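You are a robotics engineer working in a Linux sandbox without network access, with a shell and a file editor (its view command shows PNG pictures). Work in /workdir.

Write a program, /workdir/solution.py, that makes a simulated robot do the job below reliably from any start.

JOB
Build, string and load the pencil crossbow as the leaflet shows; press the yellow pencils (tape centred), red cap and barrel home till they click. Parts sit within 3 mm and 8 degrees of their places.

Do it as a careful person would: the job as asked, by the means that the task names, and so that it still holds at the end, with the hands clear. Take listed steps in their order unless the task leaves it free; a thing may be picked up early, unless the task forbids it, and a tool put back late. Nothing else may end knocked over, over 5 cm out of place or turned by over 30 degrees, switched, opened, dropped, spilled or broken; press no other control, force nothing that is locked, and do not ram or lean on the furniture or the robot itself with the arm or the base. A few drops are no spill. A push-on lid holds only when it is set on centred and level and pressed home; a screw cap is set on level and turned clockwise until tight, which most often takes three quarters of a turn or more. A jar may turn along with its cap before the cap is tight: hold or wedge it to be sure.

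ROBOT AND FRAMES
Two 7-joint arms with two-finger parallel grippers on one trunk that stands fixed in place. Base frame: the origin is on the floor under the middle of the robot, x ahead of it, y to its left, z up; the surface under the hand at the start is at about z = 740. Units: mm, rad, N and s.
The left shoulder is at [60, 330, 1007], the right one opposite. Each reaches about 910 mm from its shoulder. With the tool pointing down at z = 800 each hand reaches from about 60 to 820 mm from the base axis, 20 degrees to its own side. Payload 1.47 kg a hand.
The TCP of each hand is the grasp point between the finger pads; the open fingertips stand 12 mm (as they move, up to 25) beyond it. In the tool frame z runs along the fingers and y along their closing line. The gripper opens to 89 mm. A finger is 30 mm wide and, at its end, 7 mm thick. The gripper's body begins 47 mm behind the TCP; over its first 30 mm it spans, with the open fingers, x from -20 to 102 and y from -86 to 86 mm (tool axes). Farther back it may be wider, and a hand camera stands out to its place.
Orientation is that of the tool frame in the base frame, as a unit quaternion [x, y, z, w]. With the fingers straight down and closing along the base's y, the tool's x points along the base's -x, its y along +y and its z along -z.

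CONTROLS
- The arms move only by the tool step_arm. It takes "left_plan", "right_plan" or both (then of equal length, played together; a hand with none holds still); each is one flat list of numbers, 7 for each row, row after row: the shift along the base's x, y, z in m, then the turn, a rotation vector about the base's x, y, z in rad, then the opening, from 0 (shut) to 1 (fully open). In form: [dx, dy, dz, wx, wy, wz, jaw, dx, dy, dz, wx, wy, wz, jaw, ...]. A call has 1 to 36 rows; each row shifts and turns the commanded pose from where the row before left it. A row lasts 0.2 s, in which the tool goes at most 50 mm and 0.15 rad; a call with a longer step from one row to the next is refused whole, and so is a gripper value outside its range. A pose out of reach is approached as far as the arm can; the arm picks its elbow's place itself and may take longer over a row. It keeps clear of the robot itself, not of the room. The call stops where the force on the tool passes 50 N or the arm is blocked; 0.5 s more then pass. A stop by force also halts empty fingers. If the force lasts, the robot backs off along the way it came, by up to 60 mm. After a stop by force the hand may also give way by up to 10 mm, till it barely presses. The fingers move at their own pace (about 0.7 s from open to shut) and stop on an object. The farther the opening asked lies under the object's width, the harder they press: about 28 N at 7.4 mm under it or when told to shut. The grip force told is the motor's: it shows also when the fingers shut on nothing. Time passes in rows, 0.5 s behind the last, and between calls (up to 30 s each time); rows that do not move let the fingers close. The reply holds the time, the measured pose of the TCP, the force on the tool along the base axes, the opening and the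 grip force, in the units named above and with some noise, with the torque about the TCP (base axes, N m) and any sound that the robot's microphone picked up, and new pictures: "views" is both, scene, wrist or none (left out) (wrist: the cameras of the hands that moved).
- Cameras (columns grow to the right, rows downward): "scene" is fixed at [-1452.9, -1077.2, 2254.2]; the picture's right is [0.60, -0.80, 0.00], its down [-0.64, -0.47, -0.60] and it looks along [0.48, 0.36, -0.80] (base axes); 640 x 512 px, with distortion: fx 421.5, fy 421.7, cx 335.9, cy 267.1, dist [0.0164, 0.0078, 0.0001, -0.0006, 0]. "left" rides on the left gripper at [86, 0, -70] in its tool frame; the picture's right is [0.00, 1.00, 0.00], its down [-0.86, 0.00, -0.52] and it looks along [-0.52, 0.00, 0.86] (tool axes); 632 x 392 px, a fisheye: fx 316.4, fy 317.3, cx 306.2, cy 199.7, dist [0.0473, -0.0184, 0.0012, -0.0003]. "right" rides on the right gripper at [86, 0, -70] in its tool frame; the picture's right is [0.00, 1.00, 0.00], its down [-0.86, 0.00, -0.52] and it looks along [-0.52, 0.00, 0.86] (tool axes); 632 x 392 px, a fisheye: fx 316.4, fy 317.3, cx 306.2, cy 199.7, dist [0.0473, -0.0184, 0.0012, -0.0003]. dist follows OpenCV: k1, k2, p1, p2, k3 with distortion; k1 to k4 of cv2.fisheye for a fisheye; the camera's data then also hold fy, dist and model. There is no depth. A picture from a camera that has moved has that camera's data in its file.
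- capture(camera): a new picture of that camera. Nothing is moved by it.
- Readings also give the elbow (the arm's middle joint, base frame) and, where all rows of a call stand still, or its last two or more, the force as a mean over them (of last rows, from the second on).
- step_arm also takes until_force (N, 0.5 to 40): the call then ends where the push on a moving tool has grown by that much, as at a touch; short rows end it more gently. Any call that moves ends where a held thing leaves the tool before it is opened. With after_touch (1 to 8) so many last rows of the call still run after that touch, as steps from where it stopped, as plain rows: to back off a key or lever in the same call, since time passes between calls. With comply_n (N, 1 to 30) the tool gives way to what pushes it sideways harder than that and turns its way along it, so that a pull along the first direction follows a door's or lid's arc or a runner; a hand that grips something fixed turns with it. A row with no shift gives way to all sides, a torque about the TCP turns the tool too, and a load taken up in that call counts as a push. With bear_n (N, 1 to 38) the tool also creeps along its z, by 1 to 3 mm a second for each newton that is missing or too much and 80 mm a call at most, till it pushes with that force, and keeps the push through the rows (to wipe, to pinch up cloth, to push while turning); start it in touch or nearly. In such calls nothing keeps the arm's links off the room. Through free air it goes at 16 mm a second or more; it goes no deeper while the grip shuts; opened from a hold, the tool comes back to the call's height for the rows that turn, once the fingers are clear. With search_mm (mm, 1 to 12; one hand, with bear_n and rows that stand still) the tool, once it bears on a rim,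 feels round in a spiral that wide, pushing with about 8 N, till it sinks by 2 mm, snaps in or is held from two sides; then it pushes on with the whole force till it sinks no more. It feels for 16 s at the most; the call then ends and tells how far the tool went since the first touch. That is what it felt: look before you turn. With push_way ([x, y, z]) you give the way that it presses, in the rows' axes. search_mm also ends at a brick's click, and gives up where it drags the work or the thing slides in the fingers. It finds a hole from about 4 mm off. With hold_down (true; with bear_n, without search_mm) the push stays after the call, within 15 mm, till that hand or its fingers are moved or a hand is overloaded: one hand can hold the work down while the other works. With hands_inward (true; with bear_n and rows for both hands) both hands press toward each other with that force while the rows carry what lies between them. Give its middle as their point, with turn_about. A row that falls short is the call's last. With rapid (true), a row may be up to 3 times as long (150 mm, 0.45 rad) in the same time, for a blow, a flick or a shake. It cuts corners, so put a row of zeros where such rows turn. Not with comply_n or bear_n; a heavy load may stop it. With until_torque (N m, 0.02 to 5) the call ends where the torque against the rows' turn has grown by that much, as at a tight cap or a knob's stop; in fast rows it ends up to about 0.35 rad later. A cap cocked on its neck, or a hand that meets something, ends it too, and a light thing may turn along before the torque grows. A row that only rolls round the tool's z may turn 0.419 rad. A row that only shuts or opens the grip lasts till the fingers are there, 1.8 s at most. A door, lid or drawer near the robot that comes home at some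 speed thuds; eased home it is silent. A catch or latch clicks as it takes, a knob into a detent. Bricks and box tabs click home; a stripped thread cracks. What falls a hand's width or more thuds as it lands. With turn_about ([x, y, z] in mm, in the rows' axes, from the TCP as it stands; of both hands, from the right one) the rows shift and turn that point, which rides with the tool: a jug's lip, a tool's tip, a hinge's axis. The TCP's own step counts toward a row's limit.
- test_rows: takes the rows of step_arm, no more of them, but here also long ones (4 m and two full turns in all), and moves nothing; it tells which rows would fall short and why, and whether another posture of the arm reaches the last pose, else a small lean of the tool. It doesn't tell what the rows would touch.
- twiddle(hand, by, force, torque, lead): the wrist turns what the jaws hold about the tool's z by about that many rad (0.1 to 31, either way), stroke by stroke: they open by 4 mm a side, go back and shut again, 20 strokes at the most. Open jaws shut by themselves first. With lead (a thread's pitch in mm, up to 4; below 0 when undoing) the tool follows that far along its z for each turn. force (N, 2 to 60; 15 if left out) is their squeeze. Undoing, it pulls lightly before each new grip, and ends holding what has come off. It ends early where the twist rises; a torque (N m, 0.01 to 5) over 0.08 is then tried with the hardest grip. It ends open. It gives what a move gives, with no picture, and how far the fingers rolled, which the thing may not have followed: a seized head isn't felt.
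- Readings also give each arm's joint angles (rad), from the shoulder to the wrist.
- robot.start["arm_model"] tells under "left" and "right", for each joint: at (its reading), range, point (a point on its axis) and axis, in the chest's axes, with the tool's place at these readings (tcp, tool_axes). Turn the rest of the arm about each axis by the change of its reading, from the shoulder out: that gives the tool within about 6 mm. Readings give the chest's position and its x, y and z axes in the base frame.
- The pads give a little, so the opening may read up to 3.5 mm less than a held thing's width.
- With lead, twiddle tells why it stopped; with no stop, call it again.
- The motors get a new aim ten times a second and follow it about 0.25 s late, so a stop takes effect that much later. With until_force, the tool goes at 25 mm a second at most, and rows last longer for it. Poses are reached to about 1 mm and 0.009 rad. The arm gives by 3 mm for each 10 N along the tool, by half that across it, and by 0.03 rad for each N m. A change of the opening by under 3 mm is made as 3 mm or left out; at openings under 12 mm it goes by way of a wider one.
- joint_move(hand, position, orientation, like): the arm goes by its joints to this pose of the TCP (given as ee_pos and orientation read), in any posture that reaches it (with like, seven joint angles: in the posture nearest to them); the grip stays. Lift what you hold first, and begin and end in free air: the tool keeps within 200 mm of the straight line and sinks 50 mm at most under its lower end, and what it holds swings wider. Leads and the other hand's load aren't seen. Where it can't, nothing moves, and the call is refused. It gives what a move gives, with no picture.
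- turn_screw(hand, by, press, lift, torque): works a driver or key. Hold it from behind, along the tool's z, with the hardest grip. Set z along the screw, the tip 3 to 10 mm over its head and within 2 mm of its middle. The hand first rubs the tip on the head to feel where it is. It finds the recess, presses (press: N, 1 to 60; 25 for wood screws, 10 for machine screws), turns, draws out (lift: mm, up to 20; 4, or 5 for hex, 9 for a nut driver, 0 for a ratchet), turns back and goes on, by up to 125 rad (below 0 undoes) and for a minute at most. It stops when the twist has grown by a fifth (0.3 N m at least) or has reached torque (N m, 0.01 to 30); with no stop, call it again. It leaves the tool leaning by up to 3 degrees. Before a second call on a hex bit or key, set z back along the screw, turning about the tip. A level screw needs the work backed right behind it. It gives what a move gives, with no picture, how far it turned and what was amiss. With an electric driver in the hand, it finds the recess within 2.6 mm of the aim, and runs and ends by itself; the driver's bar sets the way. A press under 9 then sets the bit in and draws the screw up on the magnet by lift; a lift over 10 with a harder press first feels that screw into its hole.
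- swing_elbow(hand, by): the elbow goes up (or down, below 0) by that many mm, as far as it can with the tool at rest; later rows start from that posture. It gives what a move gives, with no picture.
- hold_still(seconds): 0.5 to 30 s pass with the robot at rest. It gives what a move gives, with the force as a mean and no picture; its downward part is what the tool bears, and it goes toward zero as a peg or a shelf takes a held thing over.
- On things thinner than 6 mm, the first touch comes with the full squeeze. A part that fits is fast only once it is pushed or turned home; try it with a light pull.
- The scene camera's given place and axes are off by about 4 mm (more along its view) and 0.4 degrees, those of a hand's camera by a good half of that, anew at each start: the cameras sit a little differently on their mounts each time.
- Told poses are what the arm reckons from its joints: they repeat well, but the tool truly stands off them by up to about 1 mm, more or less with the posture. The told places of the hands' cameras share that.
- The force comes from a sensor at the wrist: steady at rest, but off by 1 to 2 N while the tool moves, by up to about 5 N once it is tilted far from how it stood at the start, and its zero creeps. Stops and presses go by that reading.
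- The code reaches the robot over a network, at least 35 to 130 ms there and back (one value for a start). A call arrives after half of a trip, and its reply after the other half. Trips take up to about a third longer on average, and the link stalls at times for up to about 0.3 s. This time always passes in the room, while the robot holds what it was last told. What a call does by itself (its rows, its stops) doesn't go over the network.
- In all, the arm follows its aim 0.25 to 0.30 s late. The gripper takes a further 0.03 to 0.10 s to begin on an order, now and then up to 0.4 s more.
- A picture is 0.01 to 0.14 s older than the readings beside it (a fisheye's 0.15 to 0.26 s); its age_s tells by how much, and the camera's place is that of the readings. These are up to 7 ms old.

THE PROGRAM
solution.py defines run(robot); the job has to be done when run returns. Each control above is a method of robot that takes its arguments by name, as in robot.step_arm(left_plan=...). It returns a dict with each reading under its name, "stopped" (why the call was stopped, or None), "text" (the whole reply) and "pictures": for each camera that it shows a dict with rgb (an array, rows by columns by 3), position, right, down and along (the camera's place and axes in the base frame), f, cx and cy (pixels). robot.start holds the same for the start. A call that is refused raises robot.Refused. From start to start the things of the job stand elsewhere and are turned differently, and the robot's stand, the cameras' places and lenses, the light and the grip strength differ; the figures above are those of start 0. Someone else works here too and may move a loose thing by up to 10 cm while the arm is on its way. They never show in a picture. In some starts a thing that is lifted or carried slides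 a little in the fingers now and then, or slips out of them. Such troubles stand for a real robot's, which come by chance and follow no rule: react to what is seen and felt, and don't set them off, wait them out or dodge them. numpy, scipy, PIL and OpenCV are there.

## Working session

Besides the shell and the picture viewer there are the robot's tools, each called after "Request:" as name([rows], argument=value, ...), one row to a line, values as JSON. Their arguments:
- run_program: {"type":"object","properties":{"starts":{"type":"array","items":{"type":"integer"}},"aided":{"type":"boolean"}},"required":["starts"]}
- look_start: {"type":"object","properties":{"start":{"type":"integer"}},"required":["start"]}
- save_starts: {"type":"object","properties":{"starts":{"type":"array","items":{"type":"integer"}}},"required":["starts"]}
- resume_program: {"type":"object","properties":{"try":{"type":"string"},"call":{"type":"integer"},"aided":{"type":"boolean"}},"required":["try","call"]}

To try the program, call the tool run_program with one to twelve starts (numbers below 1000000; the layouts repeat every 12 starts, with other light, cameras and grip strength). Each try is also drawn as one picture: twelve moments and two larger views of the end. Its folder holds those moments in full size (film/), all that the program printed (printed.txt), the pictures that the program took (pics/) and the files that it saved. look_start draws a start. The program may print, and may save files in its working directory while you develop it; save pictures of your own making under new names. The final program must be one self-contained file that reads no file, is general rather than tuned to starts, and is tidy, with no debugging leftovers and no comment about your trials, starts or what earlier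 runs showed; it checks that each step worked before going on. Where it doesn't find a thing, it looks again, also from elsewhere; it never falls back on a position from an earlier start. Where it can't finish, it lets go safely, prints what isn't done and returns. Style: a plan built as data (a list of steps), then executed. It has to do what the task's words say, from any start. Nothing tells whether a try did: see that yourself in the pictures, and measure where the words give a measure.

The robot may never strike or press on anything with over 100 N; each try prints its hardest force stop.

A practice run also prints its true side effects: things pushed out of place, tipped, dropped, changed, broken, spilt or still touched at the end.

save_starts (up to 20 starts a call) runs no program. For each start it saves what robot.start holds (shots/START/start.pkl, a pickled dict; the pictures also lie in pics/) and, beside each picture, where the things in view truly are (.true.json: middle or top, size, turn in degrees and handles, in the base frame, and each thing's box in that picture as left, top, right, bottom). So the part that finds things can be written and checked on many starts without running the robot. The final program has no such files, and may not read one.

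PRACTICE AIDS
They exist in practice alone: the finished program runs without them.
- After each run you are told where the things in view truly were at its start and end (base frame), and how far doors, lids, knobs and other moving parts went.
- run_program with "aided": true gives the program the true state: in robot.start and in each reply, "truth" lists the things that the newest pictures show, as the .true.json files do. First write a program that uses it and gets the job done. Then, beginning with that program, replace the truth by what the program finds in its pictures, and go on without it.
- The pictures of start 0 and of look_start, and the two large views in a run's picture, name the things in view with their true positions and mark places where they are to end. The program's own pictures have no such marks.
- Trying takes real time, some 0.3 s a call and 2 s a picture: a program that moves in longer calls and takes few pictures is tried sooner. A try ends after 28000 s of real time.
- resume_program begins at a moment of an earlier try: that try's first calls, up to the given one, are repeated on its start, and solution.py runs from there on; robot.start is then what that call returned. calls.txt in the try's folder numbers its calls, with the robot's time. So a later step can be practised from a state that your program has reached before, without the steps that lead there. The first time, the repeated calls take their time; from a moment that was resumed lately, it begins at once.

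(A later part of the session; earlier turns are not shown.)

Request:
resume_program(try="025_start120", call=382, aided=true)

```text
start 120: the program ran to its end; ended at 1213 s after 585 calls; force stops 0; side effects: none; picture: runs/026_start120/film.png
truly, at the start (base frame, mm): crossbow jig middle [391.0, 184.0, 774.0], turned -94.0 degrees; stock pencil middle [384.0, 457.0, 765.0], turned 2.0 degrees; stock pencil middle [385.0, 417.0, 765.0], turned 2.0 degrees; cross saddle middle [350.0, -268.0, 750.0], turned -61.0 degrees; wound band middle [530.0, 201.0, 746.0], turned -32.0 degrees; wound band middle [405.0, -88.0, 755.0], turned -90.0 degrees; banded clothes peg middle [334.0, -55.0, 763.0], turned 116.0 degrees; string tip middle [333.0, 23.0, 751.0], turned 16.0 degrees; string tip middle [350.0, -7.0, 763.0], turned 101.0 degrees; eraser-tipped dart middle [320.0, 375.0, 766.0], turned -178.0 degrees; taped pencil middle [382.0, 537.0, 765.0], turned -88.0 degrees; taped pencil middle [383.0, 497.0, 765.0], turned -88.0 degrees; cross cap middle [551.0, -160.0, 754.0], turned 111.0 degrees; short barrel middle [447.0, 378.0, 765.0], turned 2.0 degrees; clip board middle [400.0, -103.0, 750.0], turned -90.0 degrees; bowstring middle [327.0, 5.0, 753.0]
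truly, at the end (base frame, mm): crossbow jig middle [415.0, 170.0, 774.0], turned -82.0 degrees; stock pencil middle [408.0, 188.0, 804.0], turned -81.0 degrees; stock pencil middle [417.0, 189.0, 804.0], turned -81.0 degrees; wound band middle [308.0, -163.0, 755.0], turned 86.0 degrees; wound band middle [347.0, 114.0, 797.0], turned -84.0 degrees; banded clothes peg middle [334.0, -55.0, 763.0], turned 116.0 degrees; string tip middle [333.0, 23.0, 751.0], turned 16.0 degrees; string tip middle [350.0, -7.0, 763.0], turned 101.0 degrees; eraser-tipped dart middle [320.0, 375.0, 766.0], turned -178.0 degrees; taped pencil middle [421.0, 130.0, 797.0], turned -81.0 degrees; taped pencil middle [423.0, 122.0, 797.0], turned -81.0 degrees; cross cap middle [425.0, 107.0, 810.0], turned -82.0 degrees; short barrel middle [447.0, 378.0, 765.0], turned 2.0 degrees; pencil board middle [374.0, 456.0, 753.0], turned -88.0 degrees
568 FAILURE the right band does not go on thread_on>mount>enter
687 FAILURE the right band does not go on thread_on>mount>enter
735 FAILURE the jig is not where it was thread_on>mount>enter>sight_load
872 FAILURE the jig is not where it was thread_on>verify>examine
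963 FAILURE the jig is not where it was thread_on>verify>examine
Stopped because the jig is not where it was. Not done: thread_on right band; thread_on left band; thread_on peg; straighten right tip; lay barrel; press barrel; first_tip right tip; confirm right band; second_tip left tip; confirm left band; check_string left tip; load dart; confirm right tip; confirm peg
calls 967 cpu 27
```

```bash
cd /workdir; ls; cat lg.sh; wc -l src/*; ls tries 2>/dev/null | tail -5
```

```text
bak
cal0.pkl
cam.py
dev.py
dry.py
e1.py
ed.py
fj.py
fj2.py
fj3.py
fp.py
hx.py
jig.pkl
kin.py
leaf.py
lg.sh
lib0.py
m1.py
m2.py
m3.py
mk.py
mkfit.py
mr.pkl
p1.py
pics
q.py
r1.py
r2.py
r3.py
r4.py
resume.txt
rg.py
runs
shots
show.py
sl.py
solution.py
src
start0
t.py
t2.py
t3.py
t4.py
t5.py
t6.py
v
x0.py
x1.py
#!/bin/bash
# lg.sh run_start [from [to]] : condensed log
awk -v a=${2:-0} -v b=${3:-99999} '($1+0>=a && $1+0<=b) || $1!~/^[0-9]+$/' /workdir/runs/$1/log.txt | grep -v -E "${SKIP:- sight | fit | refit | moved | slide |CHECKPOINT}" | sed -E 's/ +/ /g; s/\[ /[/g; s/ \]/]/g' | cut -c1-${W:-190}
   183 src/a_geom.py
   126 src/b_models.py
   330 src/c_fit.py
   393 src/d_find.py
   211 src/e_arm.py
   297 src/f_cell.py
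   448 src/g_grasp.py
   587 src/h_steps.py
  2575 total
```

```bash
cd /workdir; cat src/h_steps.py
```

```text
# ---------------------------------------------------------------- the crossbow as the leaflet shows it

# Each part's kind and its pose on the jig
SEATS = {
    "saddle": ("saddle", shift(0, 0, 48)),
    "first yellow pencil": ("yellow", shift(4.2, 0, 56.6) @ turn(EZ, 90)),
    "second yellow pencil": ("yellow", shift(-4.2, 0, 56.6) @ turn(EZ, 90)),
    "first green pencil": ("green", shift(-64, 4.2, 63.8)),
    "second green pencil": ("green", shift(-64, -4.2, 63.8)),
    "cap": ("cap", shift(0, 0, 62.1)),
    "right band": ("band", shift(0, -53.8, 56.6) @ turn(EZ, 90)),
    "left band": ("band", shift(0, 53.8, 56.6) @ turn(EZ, -90)),
    "peg": ("peg", shift(-141.5, 0, 63.8)),
    "barrel": ("barrel", shift(49.5, 0, 75.6)),
    "right tip": ("tip", shift(0, -79.3, 56.6) @ turn(EZ, 90)),
    "left tip": ("tip", shift(0, 79.3, 56.6) @ turn(EZ, -90)),
    "dart": ("dart", shift(89.5, 0, 75.6)),
}

# How a part slides on: along or against its x, how far from its seat it meets its guides, where and how high
# it can be rested on them to feel their height, where the hand stops, the guides' kind, and the hands that can do it
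Thread = collections.namedtuple("Thread", "sign entry rest rise stop guides hands")
THREADS = {
    "band": Thread(1, 40.8, 24, 9.56, 0, "yellow", ("right",)),
    "tip": Thread(1, 19.7, 6, 10.16, -1.5, "yellow", ("right",)),
    "peg": Thread(1, 22.7, 6, 9.56, -1.5, "green", ("left",)),
    "dart": Thread(-1, 79.7, 75, 5.4, 39, "barrel", HANDS),
}
# Where the fingertips press, on the jig, the heading of their closing line, their opening and the first force tried
Press = collections.namedtuple("Press", "point across opening force")
PRESSES = {
    "first yellow pencil": Press((0, 0, 60.8), 90, 38, 12),
    "second yellow pencil": Press((-14, 0, 60.8), 90, 38, 19),
    "cap": Press((-2.5, 0, 72.5), 0, 0, 27),
    "barrel": Press((32, 0, 79.6), 0, 0, 23),
}
ROLLED = 7.6  # a six-sided pencil that measures less between the fingers would not come to lie flat beside the first


def goal(cell, name):
    return cell.jig() @ SEATS[name][1]


def matched(part, T):
    """A part's pose, taken by that one of its symmetries which is nearest to another pose."""
    return min((part.T @ S for S in SYMMETRIES[part.kind]), key=lambda U: apart(U, T)[1])


def misplacement(part, T):
    """A part's offset from a pose in that pose's axes, and the angle between them."""
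    U = matched(part, T)
    degrees = angle(U[:3, 0], T[:3, 0]) if part.kind in RODS else apart(U, T)[1]
    return apply(inverse(T), U[:3, 3]), degrees


def lined_up(part, T):
    """Whether a part has at most to be pushed along its x to be at a pose."""
    offset, degrees = misplacement(part, T)
    slides = part.kind in RODS or part.kind in THREADS
    return (abs(offset[0]) < (50 if slides else 2) and np.hypot(offset[1], 0.7 * offset[2]) < 2.2
            and degrees < (6 if part.kind in THREADS else 4))


def in_place(part, T, within=2.6):
    return lined_up(part, T) and abs(misplacement(part, T)[0][0]) < within


def engaged(part, T):
    """Whether a part is on the rods that guide it to a pose."""
    thread, offset = THREADS[part.kind], apply(inverse(T), part.spot()[:3, 3]) - anchor(part.kind)
    return np.linalg.norm(offset[1:]) < thread.rise - 1.5 and -15 < -thread.sign * offset[0] < thread.entry


def adopt(cell, name, part):
    """Counts a loose part as built in, for the time being."""
    cell.loose.remove(part)
    cell.built[name], cell.unverified = Part(part.kind, matched(part, goal(cell, name))), name


def disown(cell, name):
    """Counts a part as loose again."""
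    cell.loose.append(cell.built.pop(name))
    return cell.loose[-1]


def examine(cell, arm, name):
    """Finds a part that was built in, at its seat or some way off it along its x. Tells whether it was there."""
    part = cell.built[name]
    views = cell.inspect(arm, goal(cell, name)[:3, 3], ROD_VIEWS if part.kind in ("yellow", "green") else CHECK_VIEWS)
    if not cell.refit("jig", views):
        raise Failure("the jig is not where it was")
    T, screens = goal(cell, name), cell.bodies([part])
    spread = (3, 1, 1, 0.001 if part.kind in RODS else 0.03, 0.03, 0.03)
    fits = [Part(part.kind, T @ shift(along), spread) for along in (0, misplacement(part, T)[0][0])]
    sweep(fits[1], views, 45 if part.kind in RODS else 10, screens)
    align(fits[1], views, apply(pose(T[:3, :3]), grid(2, 2, 2)), screens, most=None)
    seen = max((judge(fit([seen], views, (4, 3, 2, 1.5), screens, settle=False), views, screens) for seen in fits), key=lambda p: p.merit)
    log("   verify", name, rel(T, seen.T), [round(float(p.score), 2) for p in fits], [round(float(p.merit), 2) for p in fits], TRUTH(seen))
    if seen.convincing():
        part.T = T @ shift(*misplacement(seen, T)[0][:2]) if lined_up(seen, T) else seen.T
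    else:
        cell.misses += 1
    return seen.convincing()


def verify(cell, arm, name):
    """Looks whether a part sits in its place, and pushes it there if it has only to go along its x."""
    kind = SEATS[name][0]
    for pushes in range(3):
        if not examine(cell, arm, name):
            break
        if not lined_up(cell.built[name], goal(cell, name)):
            if kind in THREADS and cell.attempt and engaged(cell.built[name], goal(cell, name)):
                take_off(cell, name)
            break
        within = (1.5 if kind == "green" else 2.1) + 0.55 * pushes + 0.3 * cell.attempt
        if in_place(cell.built[name], goal(cell, name), min(within, 2.6)):
            cell.unverified = None
            return
        if pushes < 2:
            arm = shove(cell, name) if kind in RODS else readjust(cell, name)
    raise Failure(f"the {name} is not in its place")


# ---------------------------------------------------------------- working with shut fingers

def upright_hand(cell, poses_for, opening, without):
    """The handiest arm and upright tool poses that are free and in reach; poses_for gives them for a turn of the hand."""
    options = []
    for arm, flip in itertools.product(cell.arms.values(), (0, 180)):
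        poses = poses_for(flip)
        if all(cell.room(arm, T, opening, 2, without=without, alone=True) > 0.5 and arm.chain.posture(T) is not None for T in poses):
            distance, degrees = apart(arm.tool(), poses[0])
            options.append((effort(arm.hand, np.array(poses))[0].max() + distance / 400 + degrees / 400, arm, poses))
    if not options:
        raise Failure("no hand can get there")
    return min(options, key=lambda option: option[0])[1:]


def shove(cell, name):
    """Pushes a rod by its end, with the fingers' edge, along its x into its place. Gives the arm that did it."""
    part, T = cell.built[name], goal(cell, name)
    distance = misplacement(part, T)[0][0]
    end = part.shape.centre[0] + np.sign(distance) * (part.shape.half[0] + 16)
    height = fingertip(0) - (8 if part.kind == "dart" else 3)
    aside = 0 if part.kind in ("dart", "barrel") else 5 * np.sign(apply(inverse(T), cell.jig()[:3, 3])[1])
    stations = [T @ shift(end + distance + 5 * np.sign(distance), -aside, height + up) for up in (30, 0)] + [T @ shift(end, -aside, height)]
    arm, (above, start, finish) = upright_hand(cell, lambda flip: [S @ turn(EZ, flip) @ DOWN for S in stations], 0, [part])
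    cell.travel(arm, above, 0)
    if not arm.move(start, mm=4, until_force=2):
        arm.settle(start)
        back = shift(*T[:3, 0] * np.sign(distance) * 4)
        if abs(distance) < 4 or any(not arm.move(back @ finish, mm=2, until_force=3) for _ in range(4)):
            arm.move(finish, mm=0.6, until_force=2, rest=2)
        log("   shoved", rel(finish, arm.tool()), arm.rig.reply["stopped"] and "touch", arm.force())
        arm.move(back @ arm.tool())
        part.T = T
    arm.lift(APPROACH)
    return arm


def hold_jig(cell, worker, tools):
    """Has the other hand hold the jig down, clear of the worker in all its poses."""
    arm, options = cell.rig.other(worker), []
    in_way = [Body(shape, T) for T in tools for shape in hand_shapes(30)]
    links = worker.chain.links(worker.joints())
    for spot, lean, yaw in itertools.product(lattice((-150, -120, -75, 52), (-68, -50, 50, 68)), (0, 15, 30, 40), range(0, 360, 45)):
        point = apply(cell.jig(), [*spot, JIG_TOP])
        away, inset = point - tools[-1][:3, 3], min(spot[0] + 165, 75 - spot[0]) + 87.5 - abs(spot[1])
        for toward in (heading(-away), arm.bearing(point))[:1 + bool(lean)]:
            R = leaning(yaw, toward, lean)
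            T = shift(*point - np.r_[apply(R, [0, 0, fingertip(0)])[:2], apply(R, fingers(0).corners)[:, 2].min()]) @ R
            cost = 0.5 * effort(arm.hand, T[None])[0][0] + (250 / np.linalg.norm(away)) ** 2 + 70 / inset
            options.append((cost + 4 * sum(np.linalg.norm(T[:3, 3] - failed[:3, 3]) < 40 for failed in cell.spoilt), T))
    best = np.inf, None
    for cost, T in sorted(options, key=lambda option: option[0]):
        if cost >= best[0]:
            break
        room = min(clearance(Body(shape, U), in_way, 60) for U in (raised(T, 30), raised(T, 70)) for shape in hand_shapes(0)[2:])
        cost += ((60 - room) / 15) ** 2
        if room > 15 and cost < best[0] and all(cell.room(arm, raised(T, up), 0, 9, alone=True) > 8 for up in (9, 25, 50)):
            postures = [arm.chain.posture(raised(T, up)) for up in (0, 110)]
            if all(joints is not None for joints in postures):
                cost += (max(190 - np.linalg.norm(arm.chain.links(postures[0])[:, None] - links, axis=2).min(), 0) / 25) ** 2
                cost += 3 * ramp(postures[0][3], 2.6, 3.0) + 1.5 * ramp(-postures[0][5], -0.5, -0.1)
                best = min(best, (cost, T), key=lambda option: option[0])
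    T = best[1]
    if T is None:
        raise Failure("there is no room to hold the jig")
    log("   hold", round(best[0], 1), apply(inverse(cell.jig()) @ T, [0, 0, 24.6]), stance(T))
    cell.holder = arm
    cell.spoilt.append(T)
    cell.travel(arm, raised(T, 30), 0)
    arm.move(raised(T, 5), mm=5, until_force=3)
    if not arm.move(raised(T, -5), mm=1, until_force=3):
        raise Failure("the holding hand did not find the jig")
    # Pushing straight down, the arm would also push the jig away from its shoulder.
    way = unit(0.22 * unit((SHOULDER[arm.hand] - T[:3, 3]) * [1, 1, 0]) - EZ)
    arm.play(arm.still(8), bear_n=min(20 + 7 * cell.attempt, 34), hold_down=True, push_way=way.tolist())
    cell.spoilt.pop()
    log("   held", rel(T, arm.tool()), arm.force())


def free_jig(cell):
    arm = cell.holder
    if arm:
        arm.lift(45)
        cell.park(arm)
        cell.holder = None


# ---------------------------------------------------------------- the steps

def lay(cell, name):
    """Lays a part into its seat from above."""
    kind = SEATS[name][0]
    part = cell.locate(kind, HANDS, goal(cell, name)[:3, 3])
    arm = cell.handiest(part.middle())
    if not lined_up(part, goal(cell, name)) or cell.attempt == 4:
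        choice = fetch(cell, part, Seat([goal(cell, name)], HANDS, 11 * (kind in RODS), 0))
        arm = choice.arm
        cell.travel(arm, holding(arm, raised(goal(cell, name), max(choice.drop + 12, 18))))
        sight_load(cell, arm)
        T = raised(goal(cell, name), choice.drop)
        if cell.room(arm, raised(holding(arm, T), 3), arm.width) < 0 or not arm.reaches([holding(arm, T)]):
            raise Failure(f"the {name} has slid too far in the fingers")
        cell.clicks = cell.rig.clicks
        lower(cell, arm, T)
        if name.startswith("second") and arm.opening() < ROLLED and cell.attempt < 3:
            raise Failure(f"the {name} has rolled in the fingers")
        part = let_go(cell, arm)
        part.T = goal(cell, name)
    adopt(cell, name, part)
    verify(cell, arm, name)


def press(cell, name):
    """Presses a part home with the fingertips until it clicks."""
    if name not in cell.built:
        lay(cell, name)
    point, across, opening, force = PRESSES[name]
    aside = (inverse(cell.jig()) @ cell.built[name].T - SEATS[name][1])[0, 3]
    top = cell.jig() @ shift(*point) @ shift(aside, 0, fingertip(opening))
    arm, (above, near) = upright_hand(cell, lambda flip: [raised(top, up) @ turn(EZ, across + 90 + flip) @ DOWN for up in (22, 4)], opening, [])
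    if cell.rig.clicks == cell.clicks:
        cell.travel(arm, above, opening)
        arm.move(near, mm=5, until_force=3)
        arm.settle(near)
        arm.move(raised(near, -9), mm=1, until_force=3)
        touch = arm.tool()
        for push in np.minimum(force + np.array([0, 7, 14]), 38):
            arm.move(raised(touch, -26), mm=0.8, until_force=float(push))
            log("   pressed", push, rel(raised(near, -4), arm.tool()), arm.force(), cell.rig.clicks - cell.clicks)
            if cell.rig.clicks > cell.clicks:
                break
        arm.lift(APPROACH)
    if cell.rig.clicks == cell.clicks:
        disown(cell, name)
        raise Failure(f"the {name} did not click")
    if not examine(cell, arm, name):
        raise Failure(f"the {name} was not made out")


def out_from(T, thread, distance, up=0.0):
    """The pose of a part that is still some way from its seat on its guides."""
    return raised(T @ shift(-thread.sign * distance), up)


def on_guides(cell, name, thread, view, screens):
    """A part's seat, moved sideways and turned onto the rods that guide it as the view shows them."""
    known = [part for part in cell.built.values() if part.kind == thread.guides]
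    guides = [Part(part.kind, part.T, (1, 0.4, 0.02, 1e-4, 1e-4, 0.004)) for part in known]
    fit(guides, [view], (3, 2, 1.5), cell.bodies(known) + screens, settle=False)
    local = np.array([inverse(goal(cell, name)) @ guide.T for guide in guides])
    slopes = local[:, 1, 0] / local[:, 0, 0]
    aside = np.mean(local[:, 1, 3] - slopes * local[:, 0, 3])
    log("   guides", round(aside, 2), np.degrees(slopes), [round(float(g.score), 2) for g in guides])
    return goal(cell, name) @ shift(y=aside) @ turn(EZ, np.degrees(slopes.mean()))


def slide(cell, arm, T, thread):
    """Pushes the load along its guides step by step, giving way sideways. Gives how far it stays from its seat."""
    rest, axes = arm.feel(), T[:3, :3] * [thread.sign, 1, 1]
    for _ in range(60):
        cell.check_load(arm)
        short, aside, _ = (T - arm.tool() @ arm.load.T)[:3, 3] @ axes
        force = (arm.force() - rest) @ axes
        log("      slide", rel(T, arm.tool() @ arm.load.T), "F", force, "M", arm.read("ft_torque") @ axes)
        entering = short > thread.entry - 4
        most = 2.5 if thread.sign < 0 else 5 if short < 1.5 else (5 if entering else 9) + 4 * min(cell.attempt, 3)
        if short < thread.stop + 0.3 or -force[0] > most or abs(aside) > 3.5:
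            break
        step = 1.0 if entering or short < 2.5 else min(4, 1 + (thread.entry - short) / 6, short - 1.6)
        give = np.where(np.abs(force[1:]) > 0.4, force[1:] * [0.12, 0.2], 0)
        arm.play([arm.row(np.r_[axes @ [min(step, short - thread.stop), *give], 0, 0, 0])] + arm.still(3))
    return short


def finish_slide(cell, arm, name, thread):
    """Makes up for what the jig has given way."""
    if thread.sign > 0 and cell.refit("jig", [arm.look()], [arm.load], reach=6):
        T = goal(cell, name)
        if (T - arm.tool() @ arm.load.T)[:3, 3] @ T[:3, 0] > 0.8:
            slide(cell, arm, T, thread)


def enter(cell, arm, name, thread):
    """Feels the guides' height with the load, then slides it onto them."""
    view = sight_load(cell, arm)
    T = on_guides(cell, name, thread, view, [arm.load])
    resting = out_from(T, thread, thread.rest, thread.rise)
    if min(cell.room(arm, holding(arm, U), arm.width) for U in (resting, out_from(T, thread, thread.stop))) < -0.5:
        raise Failure(f"the {name} has slid too far in the fingers")
    arm.settle(holding(arm, raised(resting, 4)))
    touched = arm.move(holding(arm, raised(resting, -5)), mm=0.5, until_force=1 if thread.sign < 0 else 1.5)
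    cell.check_load(arm)
    felt = (resting - arm.tool() @ arm.load.T)[2, 3]
    log("   touch", rel(resting, arm.tool() @ arm.load.T), bool(touched))
    if not touched:
        raise Failure(f"the {name} did not meet its guides")
    arm.load.T = arm.load.T @ shift(z=felt)
    arm.lift(3)
    arm.move(holding(arm, out_from(T, thread, thread.entry + 4, thread.rise + 3)), mm=8)
    for aside, up in ((0, 0), (0, 0.7), (0, -0.7), (0.8, 0), (-0.8, 0), (0, 1.4), (0, -1.4), (1.5, 0), (-1.5, 0)):
        start = holding(arm, out_from(T, thread, thread.entry + 3, up) @ shift(y=aside))
        arm.move(start, mm=6, until_force=4)
        arm.settle(start, 0.15)
        depth = thread.entry - slide(cell, arm, T, thread)
        if depth > 13:
            return finish_slide(cell, arm, name, thread)
        log("   jammed", aside, up)
        arm.move(shift(*-(5 + max(depth, 0)) * thread.sign * T[:3, 0]) @ arm.tool(), mm=3, rest=1)
        if depth > 4.5:
            break
    arm.lift(APPROACH)
    raise Failure(f"the {name} does not go on")


def stations(cell, name):
    """The poses of a part resting on its guides, before their ends, and where the hand leaves it."""
    thread = THREADS[SEATS[name][0]]
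    return [out_from(goal(cell, name), thread, *at) for at in ((thread.rest, thread.rise), (thread.entry + 4, 0), (max(thread.stop, 0), 0))]


def mount(cell, name, part, bring=None):
    """Takes a loose part, has it brought to the jig, and slides it onto its guides. Gives the arm that did it."""
    thread, poses = THREADS[part.kind], stations(cell, name)
    if engaged(part, goal(cell, name)):
        adopt(cell, name, part)
        return cell.handiest(part.middle(), thread.hands)
    arm = fetch(cell, part, Seat(poses, thread.hands, 0, 0)).arm
    if bring:
        bring(arm, raised(poses[0], 9))
    else:
        cell.travel(arm, holding(arm, raised(poses[0], 9)))
    if thread.sign > 0:
        hold_jig(cell, arm, [holding(arm, T) for T in [raised(poses[2], APPROACH)] + poses[1:]])
    enter(cell, arm, name, thread)
    adopt(cell, name, let_go(cell, arm))
    free_jig(cell)
    return arm


def grip_on_guides(cell, name):
    """Grips a sleeve where it sits on its pencils, and has the jig held."""
    part, T = disown(cell, name), goal(cell, name)
    thread = THREADS[part.kind]
    part.T = out_from(T, thread, -misplacement(part, T)[0][0])
    poses = [part.T] + stations(cell, name)[1:]
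    choice = choose(cell, part, [Seat(poses, thread.hands, 0, 0)], grips(part.kind, True), [np.eye(4)])
    if choice is None:
        raise Failure(f"the {name} can't be gripped where it sits")
    pick(cell, choice, lift=0)
    hold_jig(cell, choice.arm, [U @ choice.grip.tool for U in [raised(T, APPROACH)] + poses])
    return choice.arm


def readjust(cell, name):
    """Slides a sleeve along its pencils into its place. Gives the arm that did it."""
    arm, T = grip_on_guides(cell, name), goal(cell, name)
    if apply(inverse(T) @ arm.tool(), arm.load.T[:3, 3])[0] < 0:
        slide(cell, arm, T, THREADS[arm.load.kind])
    else:
        arm.move(holding(arm, T), mm=1, until_force=8, rest=2)
    adopt(cell, name, let_go(cell, arm))
    free_jig(cell)
    return arm


def thread_on(cell, name):
    """Slides a band or the peg onto its pair of pencils while the other hand holds the jig."""
    kind = SEATS[name][0]
    verify(cell, mount(cell, name, cell.locate(kind, THREADS[kind].hands, goal(cell, name)[:3, 3])), name)


def ready(cell, part, way):
    """Whether a tip stands where it was left, with its string leaving it that way."""
    left_there = cell.combed is not None and np.linalg.norm(part.middle() - cell.combed) < 15
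    return left_there and upright(part) and abs(wrap(string_way(part, twin(cell, part)) - way)) < 28


def straighten(cell, name):
    """Gets a tip to stand with its string running straight from its shut end. Gives that tip, or one that is on the bow."""
    for _ in range(4):
        part = cell.locate("tip", HANDS, goal(cell, name)[:3, 3] if cell.combed is None else cell.combed)
        if engaged(part, goal(cell, name)):
            return part
        other = cell.locate("tip", HANDS, part.middle(), besides=part)
        if ready(cell, part, 172):
            return part
        comb(cell, take_anyhow(cell, [part, other]))
    raise Failure("the tips did not come to stand with their string straight")


def first_tip(cell, name):
    """Slides one tip onto the bow, and leaves the other standing on the jig."""
    def bring(arm, T):
        stand_twin(cell, arm, T, apply(cell.jig(), LANDING))
        carry_slowly(cell, arm, [pose(T[:3, :3], apply(cell.jig(), [-40, -95, 125])), T])

    part, cell.combed = straighten(cell, name), None
    verify(cell, mount(cell, name, part, bring), name)


def take_off(cell, name):
    """Draws a part off its guides again, and sets it down."""
    arm = grip_on_guides(cell, name)
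    arm.move(holding(arm, stations(cell, name)[1]), mm=2, until_force=15)
    arm.lift(APPROACH, until_force=6)
    free_jig(cell)
    cell.combed = None
    empty_hands(cell)


def second_tip(cell, name):
    """Turns the waiting tip to face the first, and slides it onto the bow. Where it has fallen, the stringing begins anew."""
    for _ in range(4):
        if "right tip" not in cell.built:
            first_tip(cell, "right tip")
        part = cell.locate("tip", HANDS, goal(cell, name)[:3, 3])
        if engaged(part, goal(cell, name)) or ready(cell, part, 0):
            cell.combed = None
            return verify(cell, mount(cell, name, part, lambda arm, T: lead(cell, arm, (97,), 22, T)), name)
        arm = upright(part) and take_by_pin(cell, part)
        set_waiting(cell, arm) if arm else take_off(cell, "right tip")
    raise Failure("the second tip did not come to face the first")


def string_shows(cell, view):
    """How clearly the string stands out from the red cap, on the straight line from tip to tip."""
    line = np.linspace(*[apply(cell.built[name].T, RING) for name in ("right tip", "left tip")], 85)[37:48]
    across = np.arange(-5, 5.1, 0.25)[:, None, None] * cell.jig()[:3, 0]
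    red = sample(colour_map(view, "red"), view.project(line + across)).mean(1)
    log("      string", red[::2].round(1))
    return min(red[:8].max(), red[-8:].max()) - red[8:-8].min()


def check_string(cell, name):
    """Looks whether the string runs straight. If it is caught somewhere, the second tip comes off to be put on anew."""
    if name not in cell.built:
        second_tip(cell, name)
    middle = apply(cell.jig(), [0, 0, 72])
    for _ in range(3):
        views = cell.inspect(cell.handiest(middle, ("right",)), middle, CHECK_VIEWS)
        if not cell.refit("jig", views):
            raise Failure("the jig is not where it was")
        if max(string_shows(cell, view) for view in views) > 0.25:
            return
        cell.misses += 1
    take_off(cell, name)
    raise Failure("the string does not run straight")


def load(cell, name):
    """Slides the dart's shaft into the barrel, and pushes its head home."""
    arm = mount(cell, name, cell.locate("dart", HANDS, goal(cell, name)[:3, 3]))
    if misplacement(cell.built[name], goal(cell, name))[0][0] > 2:
        arm = shove(cell, name)
    verify(cell, arm, name)


def confirm(cell, name):
    """Looks at a sleeve once more, and slides it back if later work has moved it. A tip in its way comes off for that."""
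    tip = {"right band": "right tip", "left band": "left tip"}.get(name)
    for needed in filter(None, (name, tip)):
        if needed not in cell.built:
            {"right tip": first_tip, "left tip": second_tip}.get(needed, thread_on)(cell, needed)
    arm = cell.handiest(goal(cell, name)[:3, 3], ("right",))
    for _ in range(2):
        if not examine(cell, arm, name):
            raise Failure(f"the {name} was not made out")
        if in_place(cell.built[name], goal(cell, name)):
            return
        cell.misses += 1
    if tip:
        take_off(cell, tip)
    verify(cell, arm, name)
    raise Failure(f"the {name} had moved out of its place")


PLAN = [
    (lay, "saddle"),
    (lay, "first yellow pencil"), (press, "first yellow pencil"),
    (lay, "second yellow pencil"), (press, "second yellow pencil"),
    (lay, "first green pencil"), (lay, "second green pencil"),
    (lay, "cap"), (press, "cap"),
    (thread_on, "right band"), (thread_on, "left band"),
    (thread_on, "peg"),
    (straighten, "right tip"),
    (lay, "barrel"), (press, "barrel"),
    (first_tip, "right tip"), (confirm, "right band"),
    (second_tip, "left tip"), (confirm, "left band"), (check_string, "left tip"),
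    (load, "dart"),
    (confirm, "right tip"), (confirm, "peg"),
]
ATTEMPTS = 7


# ---------------------------------------------------------------- carrying out the plan

def put_away(cell, arm):
    """Sets the load down where it can be taken again."""
    if arm.load.kind == "tip":
        return comb(cell, arm) if twin(cell, arm.load) in cell.loose else set_waiting(cell, arm)
    R = arm.tool() @ arm.load.T
    poses = [resting_on(arm.load.kind, turn(EZ, yaw) @ R, place) for place in free_places(cell, arm.load)
             for yaw in (0, 45, -45, 90, -90, 135, -135, 180)]
    poses = [T for T in poses if arm.chain.posture(holding(arm, T)) is not None] or poses
    set_down(cell, arm, max(poses, key=lambda T: round(cell.room(arm, holding(arm, raised(T, 6)), arm.width + RELEASE, 5, arm.load))))


def empty_hands(cell):
    """Lets go of the jig, and sets down what a hand still holds: at worst, on whatever is under it."""
    for arm in cell.arms.values():
        held = arm.load and arm.load.kind in THREADS and Part(arm.load.kind, arm.tool() @ arm.load.T)
        if held and any(engaged(held, goal(cell, name)) for name, (kind, _) in SEATS.items() if kind == held.kind):
            let_go(cell, arm)
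    free_jig(cell)
    for arm in cell.arms.values():
        try:
            cell.check_load(arm)
            if arm.load:
                arm.lift(25, until_force=6)
                put_away(cell, arm)
        except Failure:
            if arm.load:
                arm.move(raised(arm.tool(), TABLE + fingertip(arm.width) - arm.tool()[2, 3]), mm=4, until_force=2)
                let_go(cell, arm)


def perform(cell, action, name):
    """Tries a step until it has worked. Gives the last trouble if it never did."""
    trouble, cell.misses = None, 0
    for cell.attempt in range(ATTEMPTS):
        try:
            log("STEP", action.__name__, name, cell.attempt, cell.rig.reply["clock"])
            empty_hands(cell)
            if not cell.surveys or cell.attempt in (3, 5) or "jig" in str(trouble):
                cell.survey()
            action(cell, name)
            return None
        except (Failure, cell.rig.robot.Refused) as failure:
            log("FAILURE", failure, WHERE())
            trouble = failure
            if cell.unverified in cell.built:
                disown(cell, cell.unverified)
    return trouble


def stand_back(cell):
    for finish in (empty_hands, lambda c: c.park(c.arms["left"]), lambda c: c.park(c.arms["right"])):
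        try:
            finish(cell)
        except (Failure, cell.rig.robot.Refused) as failure:
            print("While standing back:", failure)


def run(robot):
    cell = Cell(robot, [kind for kind, _ in SEATS.values()])
    for number, (action, name) in enumerate(PLAN):
        trouble = perform(cell, action, name)
        if trouble:
            print(f"Stopped because {trouble}. Not done:", "; ".join(f"{a.__name__} {n}" for a, n in PLAN[number:]))
            break
    else:
        print("The crossbow is built, strung and loaded.")
    stand_back(cell)
```

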